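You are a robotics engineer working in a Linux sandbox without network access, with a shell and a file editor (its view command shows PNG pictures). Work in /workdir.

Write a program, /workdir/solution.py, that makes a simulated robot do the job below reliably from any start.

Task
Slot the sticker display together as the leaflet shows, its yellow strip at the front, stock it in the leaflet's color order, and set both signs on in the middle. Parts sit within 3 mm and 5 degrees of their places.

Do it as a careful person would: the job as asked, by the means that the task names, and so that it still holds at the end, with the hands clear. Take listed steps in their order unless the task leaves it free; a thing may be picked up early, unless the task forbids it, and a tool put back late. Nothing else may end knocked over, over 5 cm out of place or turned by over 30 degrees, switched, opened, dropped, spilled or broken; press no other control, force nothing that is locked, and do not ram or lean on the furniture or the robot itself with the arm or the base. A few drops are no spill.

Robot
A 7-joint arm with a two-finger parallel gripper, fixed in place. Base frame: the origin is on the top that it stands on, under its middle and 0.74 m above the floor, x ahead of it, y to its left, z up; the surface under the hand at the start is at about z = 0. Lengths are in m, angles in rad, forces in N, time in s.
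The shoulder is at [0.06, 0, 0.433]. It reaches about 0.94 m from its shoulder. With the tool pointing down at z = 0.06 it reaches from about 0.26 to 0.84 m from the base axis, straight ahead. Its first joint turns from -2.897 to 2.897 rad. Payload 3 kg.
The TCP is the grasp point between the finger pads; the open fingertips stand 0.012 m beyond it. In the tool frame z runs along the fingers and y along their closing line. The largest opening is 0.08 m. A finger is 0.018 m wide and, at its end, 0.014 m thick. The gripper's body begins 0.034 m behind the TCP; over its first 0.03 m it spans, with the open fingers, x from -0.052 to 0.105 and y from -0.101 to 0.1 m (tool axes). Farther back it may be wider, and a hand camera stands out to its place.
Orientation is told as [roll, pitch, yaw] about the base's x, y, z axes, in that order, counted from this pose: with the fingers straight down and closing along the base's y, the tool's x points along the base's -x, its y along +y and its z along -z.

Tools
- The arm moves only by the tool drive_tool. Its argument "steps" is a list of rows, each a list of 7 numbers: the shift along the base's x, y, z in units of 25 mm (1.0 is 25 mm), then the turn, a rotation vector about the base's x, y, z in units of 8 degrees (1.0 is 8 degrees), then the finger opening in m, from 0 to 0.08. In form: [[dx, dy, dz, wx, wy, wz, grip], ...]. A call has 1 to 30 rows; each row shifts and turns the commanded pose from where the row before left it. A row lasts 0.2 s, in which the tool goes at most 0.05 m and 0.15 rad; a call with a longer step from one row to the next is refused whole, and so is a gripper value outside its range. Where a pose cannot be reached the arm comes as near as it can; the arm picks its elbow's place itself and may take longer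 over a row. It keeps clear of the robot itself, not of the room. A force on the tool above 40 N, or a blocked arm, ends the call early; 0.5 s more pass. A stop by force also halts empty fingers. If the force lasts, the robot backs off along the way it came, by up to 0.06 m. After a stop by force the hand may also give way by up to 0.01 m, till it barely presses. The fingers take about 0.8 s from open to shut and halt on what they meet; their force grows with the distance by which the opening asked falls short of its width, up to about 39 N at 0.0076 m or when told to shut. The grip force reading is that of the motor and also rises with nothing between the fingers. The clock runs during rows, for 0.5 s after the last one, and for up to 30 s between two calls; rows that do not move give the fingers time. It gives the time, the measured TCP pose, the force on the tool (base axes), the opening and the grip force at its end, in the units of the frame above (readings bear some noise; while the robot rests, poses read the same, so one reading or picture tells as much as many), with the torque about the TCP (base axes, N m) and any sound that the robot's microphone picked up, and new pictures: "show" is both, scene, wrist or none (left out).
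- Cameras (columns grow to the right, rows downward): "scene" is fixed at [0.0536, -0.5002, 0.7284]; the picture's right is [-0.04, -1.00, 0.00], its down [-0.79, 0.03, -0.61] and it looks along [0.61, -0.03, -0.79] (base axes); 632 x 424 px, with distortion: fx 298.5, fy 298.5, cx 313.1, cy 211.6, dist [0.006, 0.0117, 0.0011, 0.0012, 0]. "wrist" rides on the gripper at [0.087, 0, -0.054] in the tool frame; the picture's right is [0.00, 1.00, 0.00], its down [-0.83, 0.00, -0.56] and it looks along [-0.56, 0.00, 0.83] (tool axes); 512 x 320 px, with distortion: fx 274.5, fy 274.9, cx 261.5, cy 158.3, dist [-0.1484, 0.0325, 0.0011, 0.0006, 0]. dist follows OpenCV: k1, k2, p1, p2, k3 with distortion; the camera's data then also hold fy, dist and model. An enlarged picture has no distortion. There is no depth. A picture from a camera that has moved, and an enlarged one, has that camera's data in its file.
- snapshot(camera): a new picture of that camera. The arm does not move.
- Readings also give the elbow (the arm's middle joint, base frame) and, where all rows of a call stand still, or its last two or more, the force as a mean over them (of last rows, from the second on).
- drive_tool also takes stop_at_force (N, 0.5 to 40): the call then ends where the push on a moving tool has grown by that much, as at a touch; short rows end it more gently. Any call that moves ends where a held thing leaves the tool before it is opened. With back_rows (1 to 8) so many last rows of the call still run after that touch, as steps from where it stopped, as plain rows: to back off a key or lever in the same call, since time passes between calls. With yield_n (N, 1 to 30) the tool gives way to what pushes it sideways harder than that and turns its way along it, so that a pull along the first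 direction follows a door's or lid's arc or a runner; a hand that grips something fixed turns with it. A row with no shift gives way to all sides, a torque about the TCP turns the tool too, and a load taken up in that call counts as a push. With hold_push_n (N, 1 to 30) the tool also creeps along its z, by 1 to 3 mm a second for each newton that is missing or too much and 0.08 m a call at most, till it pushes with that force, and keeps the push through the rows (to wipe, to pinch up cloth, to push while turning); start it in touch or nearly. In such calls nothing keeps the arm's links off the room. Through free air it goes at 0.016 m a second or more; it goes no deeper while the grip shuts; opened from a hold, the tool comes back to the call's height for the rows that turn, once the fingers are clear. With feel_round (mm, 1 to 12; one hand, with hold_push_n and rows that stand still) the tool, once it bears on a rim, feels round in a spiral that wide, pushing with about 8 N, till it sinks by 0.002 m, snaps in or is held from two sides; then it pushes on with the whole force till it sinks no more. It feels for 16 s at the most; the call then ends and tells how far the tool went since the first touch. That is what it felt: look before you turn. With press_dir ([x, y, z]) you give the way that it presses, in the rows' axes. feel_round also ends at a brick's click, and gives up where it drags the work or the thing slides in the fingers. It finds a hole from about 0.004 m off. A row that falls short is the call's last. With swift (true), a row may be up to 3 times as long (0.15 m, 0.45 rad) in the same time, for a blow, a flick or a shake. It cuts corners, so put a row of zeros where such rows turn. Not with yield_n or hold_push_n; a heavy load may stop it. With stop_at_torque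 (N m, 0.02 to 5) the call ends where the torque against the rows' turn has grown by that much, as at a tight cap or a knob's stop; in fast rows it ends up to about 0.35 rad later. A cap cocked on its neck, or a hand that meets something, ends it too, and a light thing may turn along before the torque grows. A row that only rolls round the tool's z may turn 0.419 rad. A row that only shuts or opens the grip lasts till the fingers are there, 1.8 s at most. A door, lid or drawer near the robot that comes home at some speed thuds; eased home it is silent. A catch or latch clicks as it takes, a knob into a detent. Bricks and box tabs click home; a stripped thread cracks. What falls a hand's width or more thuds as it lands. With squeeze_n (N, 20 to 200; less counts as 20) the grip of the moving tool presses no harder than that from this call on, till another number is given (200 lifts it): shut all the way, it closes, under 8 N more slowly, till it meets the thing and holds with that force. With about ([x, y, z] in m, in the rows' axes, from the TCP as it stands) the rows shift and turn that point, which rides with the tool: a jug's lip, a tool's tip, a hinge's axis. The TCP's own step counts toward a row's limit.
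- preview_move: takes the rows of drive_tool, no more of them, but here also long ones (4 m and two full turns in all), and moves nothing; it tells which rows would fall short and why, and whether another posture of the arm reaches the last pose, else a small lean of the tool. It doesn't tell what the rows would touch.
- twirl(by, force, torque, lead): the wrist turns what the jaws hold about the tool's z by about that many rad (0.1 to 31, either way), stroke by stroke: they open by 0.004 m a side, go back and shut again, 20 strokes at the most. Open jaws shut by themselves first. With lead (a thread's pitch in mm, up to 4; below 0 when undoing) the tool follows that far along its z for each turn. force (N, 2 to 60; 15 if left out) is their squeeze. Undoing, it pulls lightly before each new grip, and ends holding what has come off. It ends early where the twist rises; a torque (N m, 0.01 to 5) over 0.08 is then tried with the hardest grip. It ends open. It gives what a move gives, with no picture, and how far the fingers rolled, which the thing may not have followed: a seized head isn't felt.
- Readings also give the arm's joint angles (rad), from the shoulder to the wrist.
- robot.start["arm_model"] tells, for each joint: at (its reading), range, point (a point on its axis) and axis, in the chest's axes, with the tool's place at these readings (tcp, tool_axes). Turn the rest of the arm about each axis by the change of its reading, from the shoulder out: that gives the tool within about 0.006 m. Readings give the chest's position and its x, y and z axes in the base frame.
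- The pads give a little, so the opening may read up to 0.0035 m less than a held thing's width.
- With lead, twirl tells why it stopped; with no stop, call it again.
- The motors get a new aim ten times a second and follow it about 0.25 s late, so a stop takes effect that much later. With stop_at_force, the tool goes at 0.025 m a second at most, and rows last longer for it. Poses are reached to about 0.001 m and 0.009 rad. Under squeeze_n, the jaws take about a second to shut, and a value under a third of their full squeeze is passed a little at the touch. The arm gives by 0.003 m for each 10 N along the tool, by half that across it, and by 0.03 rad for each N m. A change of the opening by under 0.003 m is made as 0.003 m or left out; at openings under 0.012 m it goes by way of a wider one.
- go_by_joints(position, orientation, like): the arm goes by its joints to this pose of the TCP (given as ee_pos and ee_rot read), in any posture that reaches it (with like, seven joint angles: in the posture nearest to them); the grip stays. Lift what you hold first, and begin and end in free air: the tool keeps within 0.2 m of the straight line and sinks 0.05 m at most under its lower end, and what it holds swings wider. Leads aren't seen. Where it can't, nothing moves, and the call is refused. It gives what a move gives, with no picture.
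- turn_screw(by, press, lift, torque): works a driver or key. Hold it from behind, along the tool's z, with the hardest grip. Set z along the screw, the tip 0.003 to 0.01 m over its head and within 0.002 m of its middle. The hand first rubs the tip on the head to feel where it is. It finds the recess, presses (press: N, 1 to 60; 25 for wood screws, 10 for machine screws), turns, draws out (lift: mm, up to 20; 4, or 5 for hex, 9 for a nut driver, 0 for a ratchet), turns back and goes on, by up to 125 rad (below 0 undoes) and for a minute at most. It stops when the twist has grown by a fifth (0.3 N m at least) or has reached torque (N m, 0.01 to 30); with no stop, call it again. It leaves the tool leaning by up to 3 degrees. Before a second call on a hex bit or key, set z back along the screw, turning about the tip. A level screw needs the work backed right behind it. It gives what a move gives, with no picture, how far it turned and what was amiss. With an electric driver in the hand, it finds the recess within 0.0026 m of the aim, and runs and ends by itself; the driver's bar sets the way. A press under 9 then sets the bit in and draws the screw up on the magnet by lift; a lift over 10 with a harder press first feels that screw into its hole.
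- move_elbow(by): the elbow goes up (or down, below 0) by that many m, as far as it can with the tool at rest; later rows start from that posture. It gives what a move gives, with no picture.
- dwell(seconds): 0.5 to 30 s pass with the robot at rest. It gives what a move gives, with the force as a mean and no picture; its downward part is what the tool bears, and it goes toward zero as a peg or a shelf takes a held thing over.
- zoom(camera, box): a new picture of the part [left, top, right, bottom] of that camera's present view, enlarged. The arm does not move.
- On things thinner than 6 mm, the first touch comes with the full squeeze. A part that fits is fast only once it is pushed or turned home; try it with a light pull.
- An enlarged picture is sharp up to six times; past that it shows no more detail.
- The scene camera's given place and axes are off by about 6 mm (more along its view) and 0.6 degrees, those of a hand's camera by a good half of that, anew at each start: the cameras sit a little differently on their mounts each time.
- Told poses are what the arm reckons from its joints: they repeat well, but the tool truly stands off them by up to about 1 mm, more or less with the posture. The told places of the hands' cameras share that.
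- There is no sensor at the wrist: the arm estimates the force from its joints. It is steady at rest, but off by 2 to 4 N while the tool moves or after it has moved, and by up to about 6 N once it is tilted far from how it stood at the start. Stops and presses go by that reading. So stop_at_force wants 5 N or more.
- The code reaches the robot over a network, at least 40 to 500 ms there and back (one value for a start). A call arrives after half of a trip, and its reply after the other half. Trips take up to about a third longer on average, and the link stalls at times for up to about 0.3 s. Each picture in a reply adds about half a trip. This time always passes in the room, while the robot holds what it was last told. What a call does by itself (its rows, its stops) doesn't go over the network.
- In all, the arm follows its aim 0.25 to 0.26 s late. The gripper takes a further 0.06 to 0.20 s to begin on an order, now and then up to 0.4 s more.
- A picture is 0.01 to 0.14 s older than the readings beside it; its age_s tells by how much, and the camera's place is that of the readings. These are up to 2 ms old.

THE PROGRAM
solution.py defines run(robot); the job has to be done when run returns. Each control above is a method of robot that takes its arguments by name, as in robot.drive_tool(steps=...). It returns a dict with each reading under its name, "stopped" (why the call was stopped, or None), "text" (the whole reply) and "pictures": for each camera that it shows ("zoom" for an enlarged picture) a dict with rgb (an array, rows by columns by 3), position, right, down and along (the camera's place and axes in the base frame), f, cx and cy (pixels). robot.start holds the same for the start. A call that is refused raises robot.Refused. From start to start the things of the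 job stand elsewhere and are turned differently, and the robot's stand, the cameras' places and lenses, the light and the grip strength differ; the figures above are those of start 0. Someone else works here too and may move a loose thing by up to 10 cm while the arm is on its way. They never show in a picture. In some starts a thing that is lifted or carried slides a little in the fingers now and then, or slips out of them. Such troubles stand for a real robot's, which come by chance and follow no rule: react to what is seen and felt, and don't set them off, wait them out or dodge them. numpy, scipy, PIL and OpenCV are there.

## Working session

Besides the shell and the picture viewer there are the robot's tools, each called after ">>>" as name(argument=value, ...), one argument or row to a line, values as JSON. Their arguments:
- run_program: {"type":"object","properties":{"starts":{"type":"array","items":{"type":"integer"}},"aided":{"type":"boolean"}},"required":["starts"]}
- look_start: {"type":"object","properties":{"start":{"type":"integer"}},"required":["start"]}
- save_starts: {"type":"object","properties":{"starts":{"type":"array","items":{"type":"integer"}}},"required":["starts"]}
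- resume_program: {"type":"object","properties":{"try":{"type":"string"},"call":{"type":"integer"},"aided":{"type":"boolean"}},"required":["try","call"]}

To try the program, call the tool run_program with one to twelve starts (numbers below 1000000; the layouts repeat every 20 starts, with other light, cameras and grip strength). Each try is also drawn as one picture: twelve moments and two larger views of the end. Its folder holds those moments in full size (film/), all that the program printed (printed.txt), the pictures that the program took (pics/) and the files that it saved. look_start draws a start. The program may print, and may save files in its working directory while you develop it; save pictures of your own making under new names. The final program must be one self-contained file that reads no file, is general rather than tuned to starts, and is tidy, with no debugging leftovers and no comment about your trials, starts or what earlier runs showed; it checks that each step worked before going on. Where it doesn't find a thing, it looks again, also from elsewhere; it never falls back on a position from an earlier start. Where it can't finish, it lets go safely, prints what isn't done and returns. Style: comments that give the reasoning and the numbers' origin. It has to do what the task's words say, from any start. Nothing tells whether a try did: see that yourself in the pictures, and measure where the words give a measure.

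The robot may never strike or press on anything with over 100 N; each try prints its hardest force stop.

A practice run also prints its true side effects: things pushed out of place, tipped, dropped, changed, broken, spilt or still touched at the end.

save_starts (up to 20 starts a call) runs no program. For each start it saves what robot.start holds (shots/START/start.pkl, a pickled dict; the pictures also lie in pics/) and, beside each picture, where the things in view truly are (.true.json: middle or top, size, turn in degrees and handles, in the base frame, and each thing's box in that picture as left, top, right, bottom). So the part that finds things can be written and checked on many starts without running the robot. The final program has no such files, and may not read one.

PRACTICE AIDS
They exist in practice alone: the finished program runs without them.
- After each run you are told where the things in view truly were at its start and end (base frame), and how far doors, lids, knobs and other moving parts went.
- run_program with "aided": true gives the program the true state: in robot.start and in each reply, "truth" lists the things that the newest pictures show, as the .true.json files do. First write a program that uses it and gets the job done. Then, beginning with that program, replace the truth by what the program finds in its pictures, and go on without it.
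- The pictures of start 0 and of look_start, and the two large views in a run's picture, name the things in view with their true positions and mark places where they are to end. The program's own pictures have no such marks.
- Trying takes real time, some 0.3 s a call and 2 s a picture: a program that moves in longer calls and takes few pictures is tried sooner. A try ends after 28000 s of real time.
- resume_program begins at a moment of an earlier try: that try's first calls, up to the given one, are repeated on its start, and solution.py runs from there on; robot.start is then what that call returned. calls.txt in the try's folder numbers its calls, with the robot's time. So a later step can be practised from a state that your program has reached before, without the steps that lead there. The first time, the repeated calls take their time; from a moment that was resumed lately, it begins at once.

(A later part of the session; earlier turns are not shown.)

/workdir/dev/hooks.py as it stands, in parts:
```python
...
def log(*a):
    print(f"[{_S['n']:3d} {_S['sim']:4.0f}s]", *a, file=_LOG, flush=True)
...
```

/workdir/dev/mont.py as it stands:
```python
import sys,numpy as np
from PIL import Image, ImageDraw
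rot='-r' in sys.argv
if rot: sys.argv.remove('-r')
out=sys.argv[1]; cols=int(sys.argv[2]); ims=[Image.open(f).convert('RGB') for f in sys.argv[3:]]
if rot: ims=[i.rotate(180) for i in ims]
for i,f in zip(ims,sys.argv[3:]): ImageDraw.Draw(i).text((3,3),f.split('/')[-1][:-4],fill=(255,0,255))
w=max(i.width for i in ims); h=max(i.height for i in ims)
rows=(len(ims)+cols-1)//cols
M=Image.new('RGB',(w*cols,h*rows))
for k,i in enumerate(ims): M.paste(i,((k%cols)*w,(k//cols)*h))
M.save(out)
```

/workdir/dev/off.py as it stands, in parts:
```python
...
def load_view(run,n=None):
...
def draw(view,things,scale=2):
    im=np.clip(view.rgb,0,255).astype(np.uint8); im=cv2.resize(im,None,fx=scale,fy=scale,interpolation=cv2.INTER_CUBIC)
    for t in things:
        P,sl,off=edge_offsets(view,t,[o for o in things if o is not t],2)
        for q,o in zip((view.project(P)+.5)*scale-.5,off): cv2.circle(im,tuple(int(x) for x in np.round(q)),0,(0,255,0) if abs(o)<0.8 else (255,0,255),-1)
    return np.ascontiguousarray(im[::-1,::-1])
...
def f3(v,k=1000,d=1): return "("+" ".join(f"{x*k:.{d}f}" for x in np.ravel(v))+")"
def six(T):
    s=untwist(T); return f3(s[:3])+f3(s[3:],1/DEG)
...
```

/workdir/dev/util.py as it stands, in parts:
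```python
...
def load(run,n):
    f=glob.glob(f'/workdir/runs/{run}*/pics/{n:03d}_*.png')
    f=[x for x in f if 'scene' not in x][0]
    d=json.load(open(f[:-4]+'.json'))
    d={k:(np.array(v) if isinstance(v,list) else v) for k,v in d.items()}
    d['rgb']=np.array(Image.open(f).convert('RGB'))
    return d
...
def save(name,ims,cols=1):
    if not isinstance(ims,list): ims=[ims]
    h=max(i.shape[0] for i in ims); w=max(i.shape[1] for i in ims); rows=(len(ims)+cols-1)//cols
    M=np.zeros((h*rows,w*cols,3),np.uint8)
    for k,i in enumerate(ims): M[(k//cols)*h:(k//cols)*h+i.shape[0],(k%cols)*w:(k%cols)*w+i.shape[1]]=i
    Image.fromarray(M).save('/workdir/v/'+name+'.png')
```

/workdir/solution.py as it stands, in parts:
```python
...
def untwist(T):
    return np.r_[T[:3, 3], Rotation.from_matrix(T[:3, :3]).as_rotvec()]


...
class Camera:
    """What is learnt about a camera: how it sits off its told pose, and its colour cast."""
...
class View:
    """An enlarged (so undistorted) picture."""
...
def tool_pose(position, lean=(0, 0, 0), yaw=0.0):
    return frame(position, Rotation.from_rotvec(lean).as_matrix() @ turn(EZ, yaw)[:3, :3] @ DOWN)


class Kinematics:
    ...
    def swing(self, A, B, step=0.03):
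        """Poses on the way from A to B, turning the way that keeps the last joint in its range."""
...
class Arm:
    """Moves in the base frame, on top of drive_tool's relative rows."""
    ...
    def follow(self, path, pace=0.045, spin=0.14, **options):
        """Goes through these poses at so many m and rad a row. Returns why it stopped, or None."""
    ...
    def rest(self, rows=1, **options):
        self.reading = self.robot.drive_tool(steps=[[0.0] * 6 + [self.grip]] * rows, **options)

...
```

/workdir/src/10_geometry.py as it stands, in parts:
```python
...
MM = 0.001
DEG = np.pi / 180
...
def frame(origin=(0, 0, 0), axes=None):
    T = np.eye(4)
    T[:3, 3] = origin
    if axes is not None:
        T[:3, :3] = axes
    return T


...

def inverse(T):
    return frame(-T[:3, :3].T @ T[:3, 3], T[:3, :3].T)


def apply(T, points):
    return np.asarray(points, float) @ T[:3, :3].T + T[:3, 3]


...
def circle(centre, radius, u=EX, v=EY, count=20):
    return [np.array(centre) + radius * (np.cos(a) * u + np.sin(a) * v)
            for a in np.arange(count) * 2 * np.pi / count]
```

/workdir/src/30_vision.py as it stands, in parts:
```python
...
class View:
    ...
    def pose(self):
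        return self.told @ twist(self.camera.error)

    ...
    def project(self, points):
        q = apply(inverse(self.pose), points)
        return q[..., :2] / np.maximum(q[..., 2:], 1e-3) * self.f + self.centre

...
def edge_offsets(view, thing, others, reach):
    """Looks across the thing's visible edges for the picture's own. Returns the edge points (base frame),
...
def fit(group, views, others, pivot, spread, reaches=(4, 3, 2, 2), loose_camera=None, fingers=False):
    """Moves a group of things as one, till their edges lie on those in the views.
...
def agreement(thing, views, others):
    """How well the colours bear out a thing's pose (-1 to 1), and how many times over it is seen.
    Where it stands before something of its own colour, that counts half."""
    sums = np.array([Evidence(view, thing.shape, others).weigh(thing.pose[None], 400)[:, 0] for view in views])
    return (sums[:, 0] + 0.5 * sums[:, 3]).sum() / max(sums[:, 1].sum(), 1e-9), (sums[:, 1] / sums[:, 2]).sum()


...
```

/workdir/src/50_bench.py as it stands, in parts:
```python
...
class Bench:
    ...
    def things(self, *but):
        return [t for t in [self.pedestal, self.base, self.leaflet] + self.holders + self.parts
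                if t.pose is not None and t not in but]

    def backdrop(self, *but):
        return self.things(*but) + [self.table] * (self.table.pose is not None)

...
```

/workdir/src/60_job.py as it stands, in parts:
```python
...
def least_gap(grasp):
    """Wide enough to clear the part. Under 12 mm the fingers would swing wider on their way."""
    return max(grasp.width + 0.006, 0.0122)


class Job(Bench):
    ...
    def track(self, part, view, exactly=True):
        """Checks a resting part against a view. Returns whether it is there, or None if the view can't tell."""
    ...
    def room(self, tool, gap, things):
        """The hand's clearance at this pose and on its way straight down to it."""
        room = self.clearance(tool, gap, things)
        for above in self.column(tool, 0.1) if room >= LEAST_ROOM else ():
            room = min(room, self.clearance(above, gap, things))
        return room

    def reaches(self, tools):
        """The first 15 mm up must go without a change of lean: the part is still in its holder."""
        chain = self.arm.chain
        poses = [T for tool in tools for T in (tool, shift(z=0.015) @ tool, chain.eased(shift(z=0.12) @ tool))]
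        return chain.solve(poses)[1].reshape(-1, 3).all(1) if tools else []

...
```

View /workdir/v/a.png

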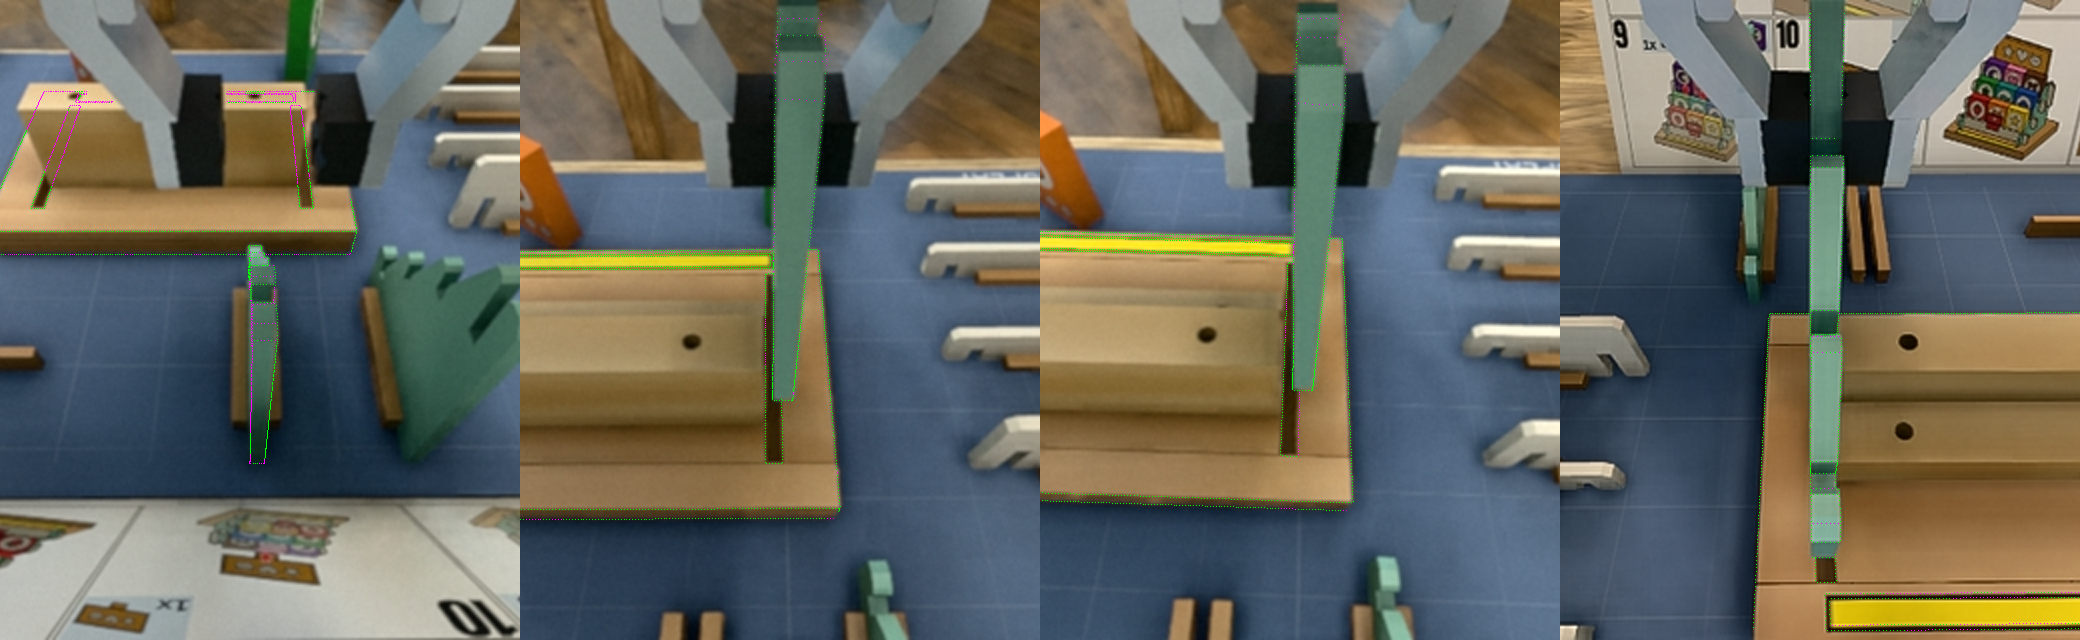

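```bash
cd /workdir && cat > /tmp/a.py <<'E'
exec(open('/workdir/dev/off.py').read().split("if __name__")[0])
import json
for r,n in (('016_start0',62),('016_start3',63),('016_start3',90),('016_start2',61)):
    job,v=load_view(r,n)
    print(r,'cam err',f3(job.camera.error[:3]),f3(job.camera.error[3:],1/DEG,2))
    for nm in ('left side','right side'):
        p=job.by[nm]
        if p.placed: continue
        b=p.pose
        print('  ',nm,f3(p.middle),six(p.pose)); job.track(p,v); print('     ->',f3(p.middle),six(p.pose))
d=json.load(open(glob.glob('/workdir/shots/0/*.true.json')[0] if glob.glob('/workdir/shots/0/*.true.json') else glob.glob('/workdir/shots/0/pics/*scene*.true.json')[0]))
for t in (d if isinstance(d,list) else d.get('things',d))[:5]: print(t)
job,v=load_view('016_start0',68)
im=cv2.resize(v.rgb.astype(np.uint8),None,fx=4,fy=4,interpolation=cv2.INTER_CUBIC)
H=v.hand.pose
for x,z in ((9,12),(9,-6),(28,-26),(28,76),(0,30),(20,-26),(20,-10),(28,0),(28,30)):
    for y in (-3,0,3):
        q=(v.project(apply(H,np.array([x,y,z])*MM))+.5)*4-.5; cv2.circle(im,tuple(int(a) for a in q),2,(255,0,255),-1)
im=np.ascontiguousarray(im[::-1,::-1][:860,800:1300])
save('a',[im],1)
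E
python /tmp/a.py
```

```text
016_start0 cam err (4.7 0.2 -2.2) (-0.23 0.05 0.22)
   left side (426.9 -66.1 60.5) (426.9 -66.1 9.5)(-0.0 -0.0 135.0)
     -> (426.8 -65.7 60.8) (426.5 -65.7 9.8)(0.3 0.1 134.7)
   right side (381.0 -112.1 60.2) (381.0 -112.1 9.2)(0.0 0.0 135.2)
     -> (381.2 -112.4 60.0) (381.1 -112.3 9.0)(0.1 -0.1 134.9)
016_start3 cam err (-1.0 -0.1 -5.1) (0.32 -0.20 0.06)
   left side (425.9 -66.1 60.9) (426.0 -66.1 9.9)(-0.1 -0.0 135.1)
     -> (425.9 -65.2 60.8) (425.9 -65.2 9.8)(0.0 0.1 135.1)
   right side (379.8 -112.0 60.4) (379.8 -112.0 9.4)(-0.0 -0.1 135.1)
     -> (380.1 -111.6 60.3) (380.2 -111.5 9.3)(0.0 -0.1 134.8)
016_start3 cam err (-1.0 -0.1 -5.1) (0.32 -0.20 0.06)
   right side (380.1 -111.6 60.3) (380.2 -111.5 9.3)(0.0 -0.1 134.8)
     -> (380.1 -111.6 60.4) (379.9 -111.5 9.4)(0.3 -0.0 135.1)
016_start2 cam err (4.4 0.4 -2.2) (0.12 -0.30 0.22)
   left side (455.3 -147.8 59.9) (455.3 -147.7 8.9)(0.0 -0.1 90.0)
     -> (455.3 -148.4 60.1) (455.3 -148.4 9.1)(0.0 -0.1 90.1)
   right side (390.3 -147.8 59.5) (390.4 -147.8 8.5)(-0.0 -0.1 90.1)
     -> (390.3 -148.4 59.9) (390.3 -148.4 8.9)(-0.0 -0.1 90.1)
{'name': 'low step', 'centre': [0.301, -0.219, 0.021], 'size': [0.142, 0.024, 0.024], 'yaw': -133.0, 'tilt': 0, 'foot_top_z': [0.009, 0.033], 'box': [167, 292, 215, 342]}
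{'name': 'high step', 'centre': [0.262, -0.191, 0.033], 'size': [0.142, 0.024, 0.048], 'yaw': 45.0, 'tilt': 0, 'foot_top_z': [0.009, 0.057], 'box': [146, 305, 198, 364]}
{'name': 'stepped side', 'centre': [0.38, -0.112, 0.06], 'size': [0.006, 0.1, 0.102], 'yaw': 45.0, 'tilt': 0, 'foot_top_z': [0.009, 0.111], 'box': [115, 269, 173, 303]}
{'name': 'stepped side', 'centre': [0.426, -0.066, 0.06], 'size': [0.006, 0.1, 0.102], 'yaw': 45.0, 'tilt': 0, 'foot_top_z': [0.009, 0.111], 'box': [102, 254, 160, 286]}
{'name': 'slotted rail', 'centre': [0.463, -0.393, 0.02], 'size': [0.179, 0.005, 0.022], 'yaw': 45.0, 'tilt': 0, 'foot_top_z': [0.009, 0.031], 'box': [246, 232, 293, 275]}
```

View /workdir/v/a.png

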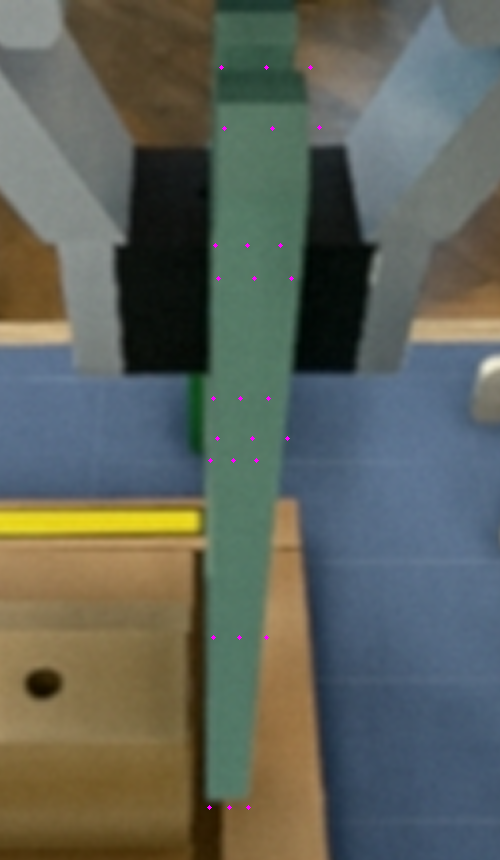

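```bash
cd /workdir && sed -i 's/^def inverse(T):$/inverse = np.linalg.inv\n#DEL/; ' src/10_geometry.py && python - <<'E'
s=open('/workdir/src/10_geometry.py').read()
s=s.replace("""inverse = np.linalg.inv
#DEL
    return frame(-T[:3, :3].T @ T[:3, 3], T[:3, :3].T)
""","""def inverse(T):
    # Not by the transpose: with that, rounding errors would treble at each refit of a pose.
    return np.linalg.inv(T)
""")
open('/workdir/src/10_geometry.py','w').write(s)
E
cat > /tmp/a.py <<'E'
exec(open('/workdir/dev/off.py').read().split("if __name__")[0])
job,v=load_view('016_start15')
B=inverse(job.base.pose)
p=job.by['high step']
print('step',six(B@p.pose),'leaflet',six(B@job.leaflet.pose),'shoulder',f3(apply(B,job.arm.chain.shoulder)))
for g in p.grasps:
    T=p.pose@g.tool
    r=job.reaches([T])[0]
    if r:
        rooms={t.name:job.room(T,least_gap(g),[t]) for t in job.things(p)}
        k=min(rooms,key=rooms.get)
        print(f3(apply(B,T[:3,3]),d=0),f3(B[:3,:3]@T[:3,2],1,2),'cam',f3(B[:3,:3]@T[:3,0],1,1),k,'%.1f'%(rooms[k]*1000))
E
python /tmp/a.py | head -50; python dev/mont.py a 2 shots/15/pics/*scene*.png runs/016_start15/film/$(ls runs/016_start15/film | tail -1); ls runs/016_start15/film
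```

```text
step (-250.5 165.0 -17.8)(0.3 0.1 0.1) leaflet (-0.3 200.6 -20.5)(-30.1 0.0 -0.1) shoulder (-457.6 192.5 406.1)
(-250 165 30) (-0.34 0.01 -0.94) cam (-0.9 -0.0 0.3) leaflet 0.0
(-250 165 30) (-0.34 0.01 -0.94) cam (0.9 0.0 -0.3) leaflet 0.0
(-250 165 30) (-0.50 0.00 -0.87) cam (-0.9 -0.0 0.5) leaflet 0.0
(-250 165 30) (-0.50 0.00 -0.87) cam (0.9 0.0 -0.5) leaflet 0.0
(-250 165 30) (-0.64 0.00 -0.76) cam (-0.8 -0.0 0.6) leaflet 0.0
(-250 165 30) (-0.64 0.00 -0.76) cam (0.8 0.0 -0.6) leaflet 0.0
(-265 165 30) (-0.50 0.00 -0.87) cam (-0.9 -0.0 0.5) pedestal 0.0
(-265 165 30) (-0.50 0.00 -0.87) cam (0.9 0.0 -0.5) pedestal 0.0
(-265 165 30) (-0.64 0.00 -0.76) cam (-0.8 -0.0 0.6) leaflet 0.0
(-235 165 29) (-0.34 0.01 -0.94) cam (-0.9 -0.0 0.3) leaflet 0.0
(-235 165 29) (-0.34 0.01 -0.94) cam (0.9 0.0 -0.3) leaflet 0.0
(-235 165 30) (-0.50 0.00 -0.87) cam (-0.9 -0.0 0.5) leaflet 0.0
(-235 165 30) (-0.50 0.00 -0.87) cam (0.9 0.0 -0.5) leaflet 0.0
(-235 165 30) (-0.64 0.00 -0.76) cam (-0.8 -0.0 0.6) leaflet 0.0
(-235 165 30) (-0.64 0.00 -0.76) cam (0.8 0.0 -0.6) leaflet 0.0
(-280 165 30) (-0.50 0.00 -0.87) cam (-0.9 -0.0 0.5) pedestal 0.0
(-280 165 30) (-0.50 0.00 -0.87) cam (0.9 0.0 -0.5) pedestal 0.0
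(-280 165 30) (-0.64 0.00 -0.76) cam (-0.8 -0.0 0.6) pedestal 0.0
(-220 165 28) (-0.18 0.01 -0.98) cam (-1.0 -0.0 0.2) leaflet 0.0
(-220 165 28) (-0.18 0.01 -0.98) cam (1.0 0.0 -0.2) leaflet 0.0
(-220 165 29) (-0.34 0.01 -0.94) cam (-0.9 -0.0 0.3) leaflet 0.0
(-220 165 29) (-0.34 0.01 -0.94) cam (0.9 0.0 -0.3) leaflet 0.0
(-220 165 30) (-0.50 0.00 -0.87) cam (-0.9 -0.0 0.5) leaflet 0.0
(-220 165 30) (-0.50 0.00 -0.87) cam (0.9 0.0 -0.5) leaflet 0.0
(-220 165 30) (-0.64 0.00 -0.76) cam (-0.8 -0.0 0.6) leaflet 0.0
(-220 165 30) (-0.64 0.00 -0.76) cam (0.8 0.0 -0.6) leaflet 0.0
(-295 165 30) (-0.50 0.00 -0.87) cam (-0.9 -0.0 0.5) pedestal 0.0
(-295 165 30) (-0.64 0.00 -0.76) cam (-0.8 -0.0 0.6) pedestal 0.0
(-205 165 28) (-0.18 0.01 -0.98) cam (-1.0 -0.0 0.2) leaflet 0.0
(-205 165 28) (-0.18 0.01 -0.98) cam (1.0 0.0 -0.2) leaflet 0.0
(-205 165 29) (-0.34 0.01 -0.94) cam (-0.9 -0.0 0.3) leaflet 0.0
(-205 165 29) (-0.34 0.01 -0.94) cam (0.9 0.0 -0.3) leaflet 0.0
(-205 165 30) (-0.50 0.00 -0.87) cam (-0.9 -0.0 0.5) leaflet 0.0
(-205 165 30) (-0.50 0.00 -0.87) cam (0.9 0.0 -0.5) leaflet 0.0
(-205 165 30) (-0.64 0.00 -0.76) cam (-0.8 -0.0 0.6) leaflet 0.0
(-205 165 30) (-0.64 0.00 -0.76) cam (0.8 0.0 -0.6) leaflet 0.0
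00_0s.png
01_12s.png
02_17s.png
03_31s.png
04_37s.png
05_68s.png
06_76s.png
07_87s.png
08_94s.png
09_108s.png
10_115s.png
11_124s.pngTraceback (most recent call last):
    format = EXTENSION[ext]
             ~~~~~~~~~^^^^^
KeyError: ''

The above exception was the direct cause of the following exception:

Traceback (most recent call last):
  File "/workdir/dev/mont.py", line 12, in <module>
    M.save(out)
    ~~~~~~^^^^^
ValueError: unknown file extension: 
```

View /workdir/v/a.png

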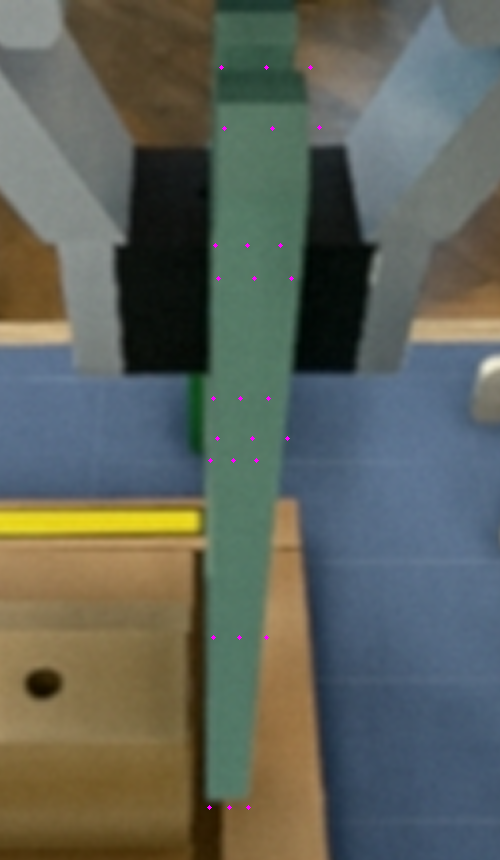

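View /workdir/runs/016_start15/film/11_124s.png

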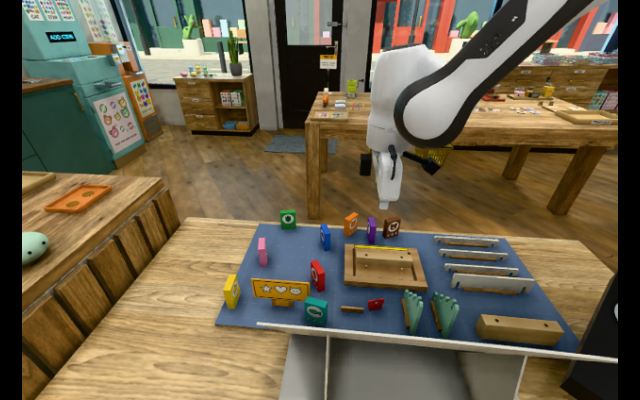

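```bash
cd /workdir && cat > /tmp/a.py <<'E'
import json,glob,numpy as np,pickle
for k in range(20):
    f=glob.glob(f'/workdir/shots/{k}/**/*scene*.true.json',recursive=True)[0]
    d=json.load(open(f)); d=d if isinstance(d,list) else d.get('things',d)
    by={}
    for t in d: by.setdefault(t['name'],[]).append(t)
    s=by['stepped side']; 
    a=np.radians(s[0]['yaw']); c=np.mean([t['centre'][:2] for t in s],0)
    # display frame from sides: sides middle is at display (-81.5,137)
    best=None
    for yaw in (a,a+np.pi):
        R=np.array([[np.cos(yaw),-np.sin(yaw)],[np.sin(yaw),np.cos(yaw)]])
        o=c-R@np.array([-.0815,.137])
        r=np.mean([t['centre'][:2] for t in by['slotted rail']],0); e=np.linalg.norm(R.T@(r-o)-[-.25,-.065])
        if best is None or e<best[0]: best=(e,R,o,yaw)
    e,R,o,yaw=best
    out=f"{k:2d} yaw {np.degrees(yaw):4.0f} base {o.round(3)} sh {(R.T@(np.array([.06,0])-o)*1000).round()} "
    for n in ('low step','high step'):
        if n in by:
            t=by[n][0]; out+=f"| {n[:2]} {(R.T@(np.array(t['centre'][:2])-o)*1000).round()} {(t['yaw']-np.degrees(yaw)+90)%180-90:.0f} r {np.hypot(t['centre'][0]-.06,t['centre'][1]):.3f} "
    print(out)
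E
python /tmp/a.py
```

```text
 0 yaw   45 base [ 0.558 -0.128] sh [-261.  442.] | lo [-246.  117.] 2 r 0.326 | hi [-253.  165.] 0 r 0.278 
 1 yaw   45 base [ 0.629 -0.057] sh [-362.  442.] | lo [-254.  104.] 0 r 0.355 | hi [-254.  165.] 0 r 0.297 
 2 yaw    0 base [ 0.504 -0.285] sh [-444.  285.] | lo [-254.  105.] 0 r 0.262 | hi [-254.  165.] 0 r 0.225 
 3 yaw   45 base [ 0.558 -0.128] sh [-261.  442.] | lo [-290.   84.] 0 r 0.360 | hi [-205.  155.] -3 r 0.293 
 4 yaw   45 base [ 0.558 -0.128] sh [-261.  442.] | lo [-253.  105.] 0 r 0.337 | hi [-253.  165.] 0 r 0.278 
 5 yaw   45 base [0.558 0.014] sh [-362.  342.] | lo [-206.   79.] -2 r 0.306 | hi [-253.  165.] 0 r 0.208 
 6 yaw   45 base [ 0.558 -0.128] sh [-261.  442.] | lo [-253.  105.] 0 r 0.337 | hi [-253.  165.] 0 r 0.278 
 7 yaw   45 base [0.558 0.014] sh [-362.  342.] | lo [-324.   98.] -5 r 0.247 | hi [-253.  165.] 0 r 0.208 
 8 yaw   45 base [ 0.558 -0.128] sh [-261.  442.] | lo [-253.  105.] 0 r 0.337 | hi [-253.  165.] 0 r 0.278 
 9 yaw   45 base [ 0.558 -0.128] sh [-261.  442.] | lo [-253.  105.] 0 r 0.337 | hi [-253.  165.] 0 r 0.278 
10 yaw   45 base [ 0.558 -0.128] sh [-261.  442.] | lo [-253.  105.] 0 r 0.337 | hi [-253.  165.] 0 r 0.278 
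11 yaw   45 base [ 0.629 -0.128] sh [-311.  493.] | lo [-253.  105.] 0 r 0.392 | hi [-254.  165.] 0 r 0.332 
12 yaw   45 base [ 0.558 -0.128] sh [-261.  442.] | lo [-279.   88.] 12 r 0.355 | hi [-253.  165.] 0 r 0.278 
13 yaw   45 base [ 0.558 -0.128] sh [-261.  442.] | lo [-253.  105.] 0 r 0.337 | hi [-253.  165.] 0 r 0.278 
14 yaw    0 base [ 0.504 -0.235] sh [-444.  235.] | lo [-254.  105.] 0 r 0.230 | hi [-254.  165.] 0 r 0.202 
15 yaw   45 base [0.523 0.19 ] sh [-461.  193.] | lo [-253.  105.] 0 r 0.226 | hi [-254.  165.] 0 r 0.209 
16 yaw   45 base [ 0.558 -0.128] sh [-261.  442.] | lo [-264.  116.] -8 r 0.327 | hi [-253.  165.] 0 r 0.278 
17 yaw    0 base [ 0.404 -0.385] sh [-344.  385.] | lo [-254.  105.] 0 r 0.294 | hi [-254.  165.] 0 r 0.238 
18 yaw   45 base [ 0.558 -0.128] sh [-261.  442.] | lo [-253.  105.] 0 r 0.337 | hi [-253.  165.] 0 r 0.278 
19 yaw   45 base [ 0.558 -0.128] sh [-261.  442.] | lo [-253.  105.] 0 r 0.337 | hi [-253.  165.] 0 r 0.278 
```

```bash
cd /workdir && cat > /tmp/a.py <<'E'
exec(open('/workdir/dev/off.py').read().split("if __name__")[0])
import re
for r in ('016_start0','016_start2','016_start3','016_start15'):
    L=open(f'/workdir/runs/{r}/log.txt').read().split('\n')
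    for a,b in zip(L,L[1:]):
        if 'took' in a and 'held merit' in b:
            n=int(b[1:4])
            if n>200: continue
            job,v=load_view(r,n); p=job.held; P=p.pose; g=job.grasp; o=job.backdrop(p); out=''
            for name,sp in (('tight',[0.0007,0.0003,0.0004,0.005,0.005,0.005]),('loose',[0.002,0.0004,0.002,0.008,0.03,0.008])):
                p.pose=P; s,left=fit([p],[v],o,P@g,sp,(4,3,2,2)); m=agreement(p,[v],o)[0]
                out+=f' | {s:.2f}+{m:.2f} '+six(inverse(g)@inverse(p.pose)@job.arm.pose)
            print(r[9:],n,p.name,out,'left',f3(left[[0,2]]),f3(left[4],1/DEG))
E
python /tmp/a.py
```

```text
0 33 high step  | 0.95+0.77 (-0.4 -0.2 -0.1)(-0.1 0.2 -0.1) | 0.95+0.80 (-0.4 -0.2 -0.1)(-0.1 0.2 -0.1) left (0.1 0.2) (0.1)
0 44 low step  | 0.90+0.54 (-0.2 0.1 -0.3)(0.0 0.3 -0.1) | 0.91+0.54 (-0.1 0.1 -0.4)(0.1 0.6 -0.1) left (0.1 0.2) (0.2)
0 56 high step  | 0.70+0.63 (1.0 0.2 -0.4)(-0.0 0.1 -0.1) | 0.82+0.65 (1.2 0.2 -0.6)(-0.1 0.3 -0.1) left (0.1 0.2) (0.2)
0 68 left side  | 0.77+0.67 (-0.5 -0.3 -0.3)(0.1 0.1 -0.1) | 0.78+0.70 (-1.7 -0.4 0.1)(0.0 0.0 -0.3) left (0.9 0.7) (1.0)
0 111 left side  | 0.80+0.65 (0.3 -0.7 -0.2)(0.1 0.1 -0.4) | 0.83+0.68 (1.4 -0.6 -0.2)(-0.0 0.9 -0.5) left (0.9 0.7) (0.6)
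0 154 left side  | 0.74+0.65 (0.8 -0.7 0.1)(0.2 0.0 -0.4) | 0.80+0.65 (2.3 -0.5 -0.1)(0.1 0.3 -0.5) left (0.9 0.7) (0.6)
0 197 left side  | 0.74+0.66 (0.6 -0.6 -0.1)(0.1 0.1 -0.4) | 0.77+0.64 (1.9 -0.5 -0.9)(0.1 0.1 -0.5) left (0.9 0.7) (0.6)
2 32 low step  | 0.94+0.63 (-0.3 -0.3 -0.1)(0.1 0.1 -0.2) | 0.95+0.64 (-0.3 -0.3 -0.0)(0.1 0.2 -0.3) left (0.1 0.2) (0.2)
2 44 high step  | 0.89+0.51 (-0.4 -0.2 -0.3)(0.0 -0.0 0.0) | 0.89+0.51 (-0.1 -0.2 -0.7)(0.1 -0.1 -0.0) left (0.3 0.4) (0.3)
2 56 purple box  | 0.93+0.93 (0.4 -0.5 -0.2)(-0.0 0.2 -0.1) | 0.88+0.93 (0.6 -0.5 -0.2)(-0.1 0.7 -0.1) left (0.2 0.3) (0.3)
2 67 left side  | 0.94+0.84 (0.3 0.2 0.4)(-0.0 -0.1 0.0) | 0.95+0.87 (0.1 0.2 0.8)(-0.0 0.0 -0.0) left (0.5 0.6) (0.5)
2 80 right side  | 0.94+0.86 (0.0 -0.4 0.0)(0.0 0.0 -0.1) | 0.94+0.88 (-0.1 -0.4 0.2)(-0.0 0.2 -0.1) left (0.5 0.6) (0.5)
2 92 front rail  | 0.84+0.84 (-0.7 0.4 0.2)(-0.0 -0.1 -0.1) | 0.91+0.79 (-1.1 0.2 2.1)(-0.0 -0.1 -0.2) left (0.2 1.0) (0.6)
2 104 middle rail  | 0.83+0.82 (-0.4 0.0 0.2)(-0.0 -0.1 -0.1) | 0.99+0.81 (-0.7 -0.1 1.9)(-0.1 -0.1 -0.2) left (0.2 1.0) (0.6)
2 116 rear rail  | 0.74+0.85 (-0.3 0.1 0.1)(0.0 -0.0 -0.2) | 0.92+0.81 (-0.8 -0.1 2.4)(-0.1 -0.5 -0.3) left (0.2 1.0) (0.9)
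2 175 rear rail  | 0.93+0.82 (-1.0 -0.2 -0.1)(-0.0 0.0 -0.2) | 0.94+0.81 (-1.0 -0.2 -0.2)(-0.1 0.1 -0.2) left (0.2 1.0) (0.7)
3 33 back panel  | 0.99+0.74 (0.7 -1.6 0.2)(-0.1 -0.0 -0.0) | 1.00+0.75 (0.6 -1.6 1.2)(-0.1 0.3 0.0) left (0.2 0.9) (0.4)
3 44 low step  | 0.95+0.62 (-0.4 -0.9 -0.3)(0.0 -0.1 -0.0) | 0.95+0.61 (-0.3 -1.0 -0.5)(0.0 -0.4 -0.1) left (0.3 0.3) (0.4)
3 57 high step  | 0.88+0.66 (0.0 -0.9 0.2)(-0.0 -0.2 0.0) | 0.89+0.67 (-0.1 -0.9 0.3)(-0.1 -0.3 0.1) left (0.3 0.2) (0.2)
3 69 left side  | 0.94+0.79 (-0.1 0.5 -0.1)(-0.3 0.0 0.2) | 0.94+0.79 (-0.1 0.5 -0.1)(-0.3 0.1 0.3) left (0.9 0.6) (0.7)
3 84 left side  | 0.66+0.74 (-0.3 0.4 -0.3)(-0.0 0.1 0.2) | 0.89+0.77 (1.0 0.4 -0.3)(-0.2 1.9 0.3) left (1.0 0.6) (0.9)
3 96 right side  | 0.88+0.79 (-0.0 1.0 -0.0)(-0.3 0.0 0.4) | 0.91+0.81 (-0.5 1.0 0.3)(-0.3 0.4 0.5) left (0.9 0.6) (0.6)
3 118 front rail  | 0.92+0.73 (-0.8 -0.6 0.1)(0.0 -0.0 -0.0) | 0.91+0.75 (-1.1 -0.6 1.3)(0.0 0.0 0.0) left (0.2 1.1) (0.7)
3 130 middle rail  | 0.81+0.75 (-0.1 0.1 0.0)(-0.1 0.0 0.1) | 0.91+0.81 (0.3 0.1 1.0)(-0.1 0.1 0.1) left (1.1 1.5) (1.7)
3 189 middle rail  | 0.87+0.80 (0.1 -0.0 0.1)(-0.0 0.0 0.0) | 0.88+0.77 (-1.1 -0.0 0.1)(-0.0 -0.1 0.1) left (1.1 1.5) (1.7)
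15 32 low step  | 0.88+0.60 (-0.3 0.2 0.2)(0.0 0.2 0.1) | 0.94+0.57 (-0.3 0.3 0.5)(0.0 0.5 0.0) left (0.2 0.2) (0.2)
```

```bash
cd /workdir && cat > /tmp/a.py <<'E'
exec(open('/workdir/dev/off.py').read().split("if __name__")[0])
ims=[]
for r,n in (('016_start3',33),('016_start3',96),('016_start3',118),('016_start3',44)):
    job,v=load_view(r,n)
    im=draw(v,[v.hand,job.held],3); H=v.hand.pose
    pts,sl,off=edge_offsets(v,v.hand,[job.held],5); q=apply(inverse(H),pts); s=sl@H[:3,:3]
    for sg in (1,-1):
        k=(q[:,1]*sg>0)&(abs(s[:,1])>abs(s[:,2]))&np.isfinite(off); print(n,sg,'finger y off %.2f'%(np.median(off[k]/s[k,1])*1000),k.sum())
    ims.append(np.ascontiguousarray(im[40:420,550:1000]))
save('a',ims,4)
E
python /tmp/a.py
```

```text
33 1 finger y off 1.76 65
33 -1 finger y off 1.65 65
96 1 finger y off -1.14 65
96 -1 finger y off -1.21 65
118 1 finger y off 0.75 65
118 -1 finger y off 0.44 65
44 1 finger y off 1.53 65
44 -1 finger y off 0.46 65
```

View /workdir/v/a.png

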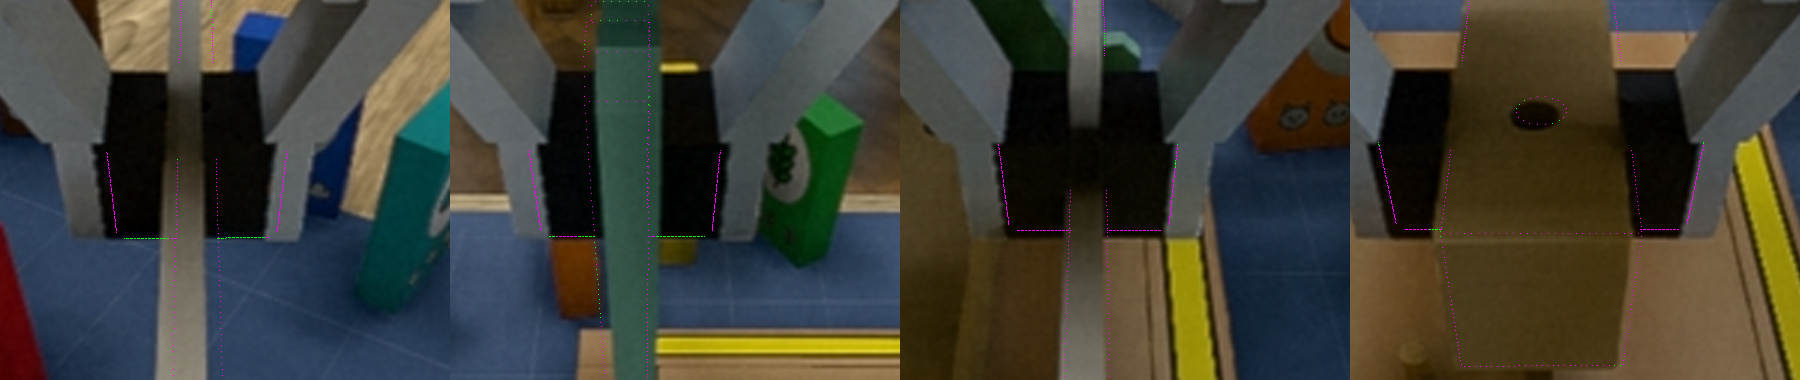

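```bash
cd /workdir && cat > /tmp/a.py <<'E'
exec(open('/workdir/dev/off.py').read().split("if __name__")[0])
for r in ('016_start3','016_start2'):
  job,_=load_view(r,3) 
  for f in sorted(glob.glob(f'/workdir/runs/{r}/view*.pkl'))[:34]:
    d=pickle.load(open(f,'rb'))
    print(f[-7:-4],six(d['told']@inverse(job.mount)) if 0 else six(inverse(d['hand'])@d['told']@inverse(job.mount)),d['held'] or '',end=' ; ')
  print()
E
python /tmp/a.py; ls runs/016_start3/pics | head -5; cat runs/016_start3/pics/$(ls runs/016_start3/pics | grep json | sed -n 8p); sed -n 30,36p runs/016_start3/calls.txt
```

```text
003 (-0.2 -0.4 0.3)(-0.0 -0.1 -0.0)  ; 006 (-0.3 1.1 -0.0)(-0.2 0.0 -0.0)  ; 008 (-0.9 1.4 0.6)(-0.2 -0.1 -0.0)  ; 010 (-0.7 1.7 0.4)(-0.1 -0.1 -0.1)  ; 012 (0.4 1.0 0.2)(-0.0 -0.0 -0.1)  ; 014 (-1.5 0.9 -0.1)(-0.2 -0.1 0.0)  ; 016 (-0.8 1.4 0.4)(-0.1 -0.0 -0.0)  ; 018 (-0.8 1.2 -0.1)(-0.1 -0.0 -0.0)  ; 020 (0.8 0.7 0.8)(-0.2 -0.0 -0.0)  ; 022 (-0.1 -0.6 0.2)(-0.0 -0.0 -0.1)  ; 025 (-0.9 1.6 0.3)(-0.1 -0.1 0.1)  ; 027 (0.2 0.9 0.3)(-0.1 0.0 -0.1)  ; 033 (-0.1 1.8 0.1)(-0.2 0.1 -0.1) back panel ; 038 (0.7 0.8 0.3)(-0.1 0.1 -0.1)  ; 044 (1.2 1.0 0.6)(-0.1 -0.0 0.0) low step ; 049 (0.5 0.7 0.6)(-0.0 -0.0 -0.1)  ; 051 (0.4 0.6 0.4)(-0.0 0.1 -0.0)  ; 057 (0.7 1.0 -0.3)(-0.1 0.0 -0.1) high step ; 061 (0.5 0.8 0.3)(-0.1 0.0 -0.0)  ; 063 (-0.6 -0.3 0.2)(0.0 -0.1 -0.1)  ; 069 (-0.1 -0.6 0.3)(0.1 -0.1 -0.1) left side ; 076 (-0.3 -0.4 0.7)(-0.1 -0.1 -0.1)  ; 078 (-0.4 -0.7 -0.2)(-0.1 -0.1 -0.1)  ; 084 (-0.2 -0.5 0.4)(-0.0 -0.1 -0.1) left side ; 088 (-0.4 -0.6 0.5)(-0.0 -0.0 0.0)  ; 090 (-0.5 -0.5 0.2)(-0.0 -0.1 -0.1)  ; 096 (0.1 -1.1 0.1)(0.1 -0.1 -0.1) right side ; 104 (-0.2 -0.7 0.3)(-0.0 -0.0 -0.1) right side ; 110 (-0.3 -0.8 0.1)(0.0 -0.0 -0.1)  ; 112 (0.1 1.1 0.2)(-0.1 0.0 -0.0)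  ; 118 (1.1 0.6 0.4)(-0.1 0.0 -0.1) front rail ; 122 (0.8 1.0 0.2)(-0.1 0.0 -0.1)  ; 124 (-0.0 0.7 0.9)(-0.1 -0.0 0.0)  ; 130 (-1.7 -0.1 -0.4)(-0.0 -0.1 -0.1) middle rail ; 
003 (-0.4 -0.0 -0.4)(-0.0 -0.0 -0.1)  ; 005 (0.4 -0.5 -0.4)(0.1 -0.1 0.0)  ; 007 (0.7 -0.6 -0.4)(0.2 0.0 -0.1)  ; 009 (0.4 -0.4 -0.0)(0.1 -0.0 -0.1)  ; 011 (0.1 -0.2 -0.3)(-0.0 -0.1 -0.1)  ; 013 (0.7 -0.1 -0.3)(0.3 -0.0 -0.0)  ; 015 (0.4 -0.1 -0.2)(0.1 -0.0 -0.1)  ; 017 (0.7 -0.4 -0.6)(0.2 0.0 -0.0)  ; 019 (-0.3 -0.4 -0.5)(0.1 -0.0 -0.1)  ; 021 (0.1 0.9 -0.2)(0.0 0.1 -0.1)  ; 024 (0.8 -0.4 -0.6)(0.1 -0.0 0.0)  ; 026 (-0.2 -0.1 -0.7)(0.0 -0.0 -0.1)  ; 032 (0.3 0.1 -0.3)(-0.0 0.0 -0.1) low step ; 036 (-0.4 0.0 0.1)(-0.0 0.0 -0.1)  ; 038 (-0.3 -0.3 -0.7)(0.1 -0.0 -0.2)  ; 044 (-0.1 0.1 0.1)(0.1 -0.0 -0.1) high step ; 048 (0.0 -0.2 -1.4)(-0.0 -0.1 -0.1)  ; 050 (-0.3 -0.2 -0.0)(-0.0 0.0 -0.1)  ; 056 (-0.3 0.5 -0.4)(-0.1 0.1 -0.0) purple box ; 061 (0.8 -0.5 -0.5)(0.2 -0.0 0.0)  ; 067 (0.6 -0.5 -0.7)(0.1 -0.1 -0.1) left side ; 072 (0.7 -0.7 -0.4)(0.1 -0.1 0.0)  ; 074 (0.7 -0.2 -0.1)(0.1 -0.1 -0.1)  ; 080 (0.2 0.2 -0.3)(0.1 -0.0 -0.1) right side ; 084 (0.7 -0.5 -0.2)(0.2 0.0 0.0)  ; 086 (-0.4 -0.4 -0.5)(0.1 0.0 -0.2)  ; 092 (0.5 -0.5 -0.2)(0.1 0.0 -0.1) front rail ; 096 (-0.5 -0.2 -0.2)(-0.0 0.0 -0.1)  ; 098 (-0.6 -0.0 -0.3)(0.1 -0.1 -0.0)  ; 104 (0.1 -0.2 -0.3)(0.0 0.0 -0.1) middle rail ; 108 (-0.3 -0.1 0.1)(-0.0 0.0 -0.0)  ; 110 (-0.2 -0.0 -0.1)(-0.0 -0.1 -0.1)  ; 116 (0.3 -0.3 -0.2)(0.0 -0.1 -0.0) rear rail ; 128 (-0.3 -0.4 -0.2)(-0.0 0.1 -0.0) rear rail ; 
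000_scene.json
000_scene.png
000_wrist.json
000_wrist.png
001_zoom.json
{"position": [0.5817, -0.066, 0.4138], "right": [-0.7107, 0.7035, -0.001], "down": [0.5696, 0.5764, 0.5858], "along": [0.4127, 0.4158, -0.8105], "f": 321.0, "cx": 264.9, "cy": 213.7, "age_s": 0.097}30 89.6 s drive_tool
31 91.3 s drive_tool
32 95.8 s drive_tool
33 96.2 s zoom
34 101.3 s drive_tool
35 102.6 s drive_tool
36 105.1 s drive_tool
```

```bash
cd /workdir && cat src/10*.py src/20*.py src/30*.py src/40*.py > solution.py && cat >> solution.py <<'E'
def _f(v, k=1000, d=1):
    return "(" + " ".join(f"{x*k:.{d}f}" for x in np.ravel(v)) + ")"
def _six(T):
    s = untwist(T); return _f(s[:3],d=2) + _f(s[3:], 1 / DEG,2)
def run(robot):
    out=open('log.txt','w')
    arm=Arm(robot); cam=Camera()
    mount=inverse(arm.pose)@View(robot.start['pictures']['wrist'],cam).told
    print('mount',_six(mount),file=out)
    for p,yaw in (((.5,-.1,.35),0),((.5,-.1,.35),1.5),((.5,-.1,.35),-1.5),((.55,-.1,.32),-1.5),((.55,-.1,.318),-1.5),((.4,-.3,.35),-1.5)):
        goal=tool_pose(p,yaw=yaw)
        arm.follow(arm.chain.swing(arm.pose,goal,0.02)); a=arm.pose
        s=_six(inverse(goal)@a)
        for k in range(2):
            r=robot.zoom(camera='wrist',box=[0,0,512,320])
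            if 'ee_pos' in r: arm.reading=r
            T=View(r['pictures']['zoom'],cam).told@inverse(mount)
            s+=' | read '+_six(inverse(a)@arm.pose)+' cam '+_six(inverse(a)@T)
            arm.rest(3); s+=' rest '+_six(inverse(a)@arm.pose)
        print(s,file=out)
    print(list(r.keys()),r['text'],file=out)
E
```

```text
(no output)
```

>>> run_program(
  starts=[3],
)

```text
start 3: the program ran to its end; ended at 45 s after 31 calls; force stops 0; side effects: none; picture: runs/017_start3/film.png
truly, at the start (base frame, m): low step middle [0.293, -0.274, 0.021], turned 45.0 degrees; high step middle [0.303, -0.163, 0.033], turned 42.0 degrees; stepped side middle [0.38, -0.112, 0.06], turned 45.0 degrees; stepped side middle [0.426, -0.066, 0.06], turned 45.0 degrees; slotted rail middle [0.463, -0.393, 0.02], turned 45.0 degrees; slotted rail middle [0.424, -0.354, 0.02], turned 45.0 degrees; slotted rail middle [0.385, -0.315, 0.02], turned 45.0 degrees; back panel middle [0.346, -0.276, 0.032], turned 45.0 degrees; red sticker box middle [0.694, 0.064, 0.041], turned -32.0 degrees; orange sticker box middle [0.709, -0.136, 0.041], turned 142.0 degrees; yellow sticker box middle [0.702, -0.189, 0.041], turned 137.0 degrees; green sticker box middle [0.666, -0.222, 0.041], turned -14.0 degrees; teal sticker box middle [0.853, 0.076, 0.041], turned -142.0 degrees; blue sticker box middle [0.826, 0.129, 0.041], turned -34.0 degrees; purple sticker box middle [0.686, 0.238, 0.041], turned -97.0 degrees; pink sticker box middle [0.909, 0.038, 0.041], turned -151.0 degrees
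truly, at the end (base frame, m): low step middle [0.293, -0.274, 0.021], turned 45.0 degrees; high step middle [0.303, -0.163, 0.033], turned 42.0 degrees; stepped side middle [0.38, -0.112, 0.06], turned 45.0 degrees; stepped side middle [0.426, -0.066, 0.06], turned 45.0 degrees; slotted rail middle [0.463, -0.393, 0.02], turned 45.0 degrees; slotted rail middle [0.424, -0.354, 0.02], turned 45.0 degrees; slotted rail middle [0.385, -0.315, 0.02], turned 45.0 degrees; back panel middle [0.346, -0.276, 0.032], turned 45.0 degrees; orange sticker box middle [0.709, -0.136, 0.041], turned 142.0 degrees; yellow sticker box middle [0.702, -0.189, 0.041], turned 137.0 degrees; green sticker box middle [0.666, -0.222, 0.041], turned -14.0 degrees; teal sticker box middle [0.853, 0.076, 0.041], turned -142.0 degrees; blue sticker box middle [0.826, 0.129, 0.041], turned -34.0 degrees; pink sticker box middle [0.909, 0.038, 0.041], turned -151.0 degrees; small sign middle [0.467, -0.009, 0.025], turned -11.0 degrees; display base middle [0.555, -0.131, 0.023], turned 45.0 degrees
```

```bash
cd /workdir && cat runs/017_start3/log.txt
```

```text
mount (87.09 -0.30 -53.77)(-26.68 -26.83 87.13)
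(-0.70 0.70 0.30)(0.11 0.17 0.17) | read (0.00 0.00 0.00)(0.00 0.00 0.00) cam (0.64 -0.45 0.29)(-0.10 -0.03 -0.01) rest (0.30 -0.30 -0.10)(0.00 0.00 0.00) | read (0.30 -0.30 -0.10)(0.00 0.00 0.00) cam (0.74 -0.54 0.19)(-0.10 -0.03 -0.02) rest (0.30 -0.30 -0.10)(0.00 0.00 0.00)
(0.27 -0.42 0.00)(-0.12 -0.17 -0.34) | read (0.00 -0.00 0.00)(-0.00 -0.00 -0.00) cam (-0.13 1.28 0.37)(-0.05 -0.03 0.09) rest (-0.10 0.01 0.10)(0.00 -0.00 0.17) | read (-0.10 0.01 0.10)(0.00 -0.00 0.17) cam (-0.13 1.34 0.38)(-0.05 -0.03 0.11) rest (-0.10 0.01 0.10)(0.00 -0.00 0.17)
(-0.04 0.50 0.00)(-0.00 0.11 0.29) | read (0.00 0.00 -0.00)(0.00 -0.00 -0.00) cam (-0.87 -0.60 0.14)(-0.05 -0.07 -0.26) rest (0.20 0.01 0.10)(0.00 -0.00 -0.23) | read (0.20 0.01 0.10)(0.00 -0.00 -0.23) cam (-0.87 -0.56 0.14)(-0.05 -0.07 -0.28) rest (0.20 0.01 0.10)(0.00 -0.00 -0.23)
(-0.48 -0.23 -0.20)(0.11 0.11 0.06) | read (-0.00 0.00 -0.00)(-0.00 0.00 0.00) cam (-0.36 -0.71 0.65)(-0.15 -0.07 -0.08) rest (0.13 -0.39 0.10)(-0.11 -0.00 0.00) | read (0.13 -0.39 0.10)(-0.11 -0.00 0.00) cam (-0.46 -0.71 0.65)(-0.16 -0.07 -0.07) rest (0.13 -0.39 0.10)(-0.11 -0.00 0.00)
(0.36 0.63 -0.40)(-0.11 -0.29 0.06) | read (0.00 0.00 0.00)(0.00 0.00 -0.00) cam (-1.14 -0.48 0.08)(-0.02 -0.17 -0.05) rest (-0.09 -0.11 -0.10)(0.00 0.00 -0.00) | read (-0.09 -0.11 -0.10)(0.00 0.00 -0.00) cam (-1.13 -0.59 0.08)(-0.02 -0.17 -0.04) rest (-0.09 -0.11 -0.10)(0.00 0.00 -0.00)
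(-0.43 -1.03 0.50)(0.17 0.00 0.11) | read (0.00 0.00 0.00)(-0.00 -0.00 0.00) cam (-0.78 -0.10 -0.16)(0.04 -0.22 -0.04) rest (0.47 0.43 -0.00)(0.11 -0.11 0.00) | read (0.47 0.43 -0.00)(0.11 -0.11 0.00) cam (-0.59 0.04 -0.07)(0.04 -0.22 -0.05) rest (0.47 0.43 -0.00)(0.11 -0.11 0.00)
['stopped', 'text', '0.84 times; it has an f, cx and cy of its own', 'pictures'] 0.84 times; it has an f, cx and cy of its own
```

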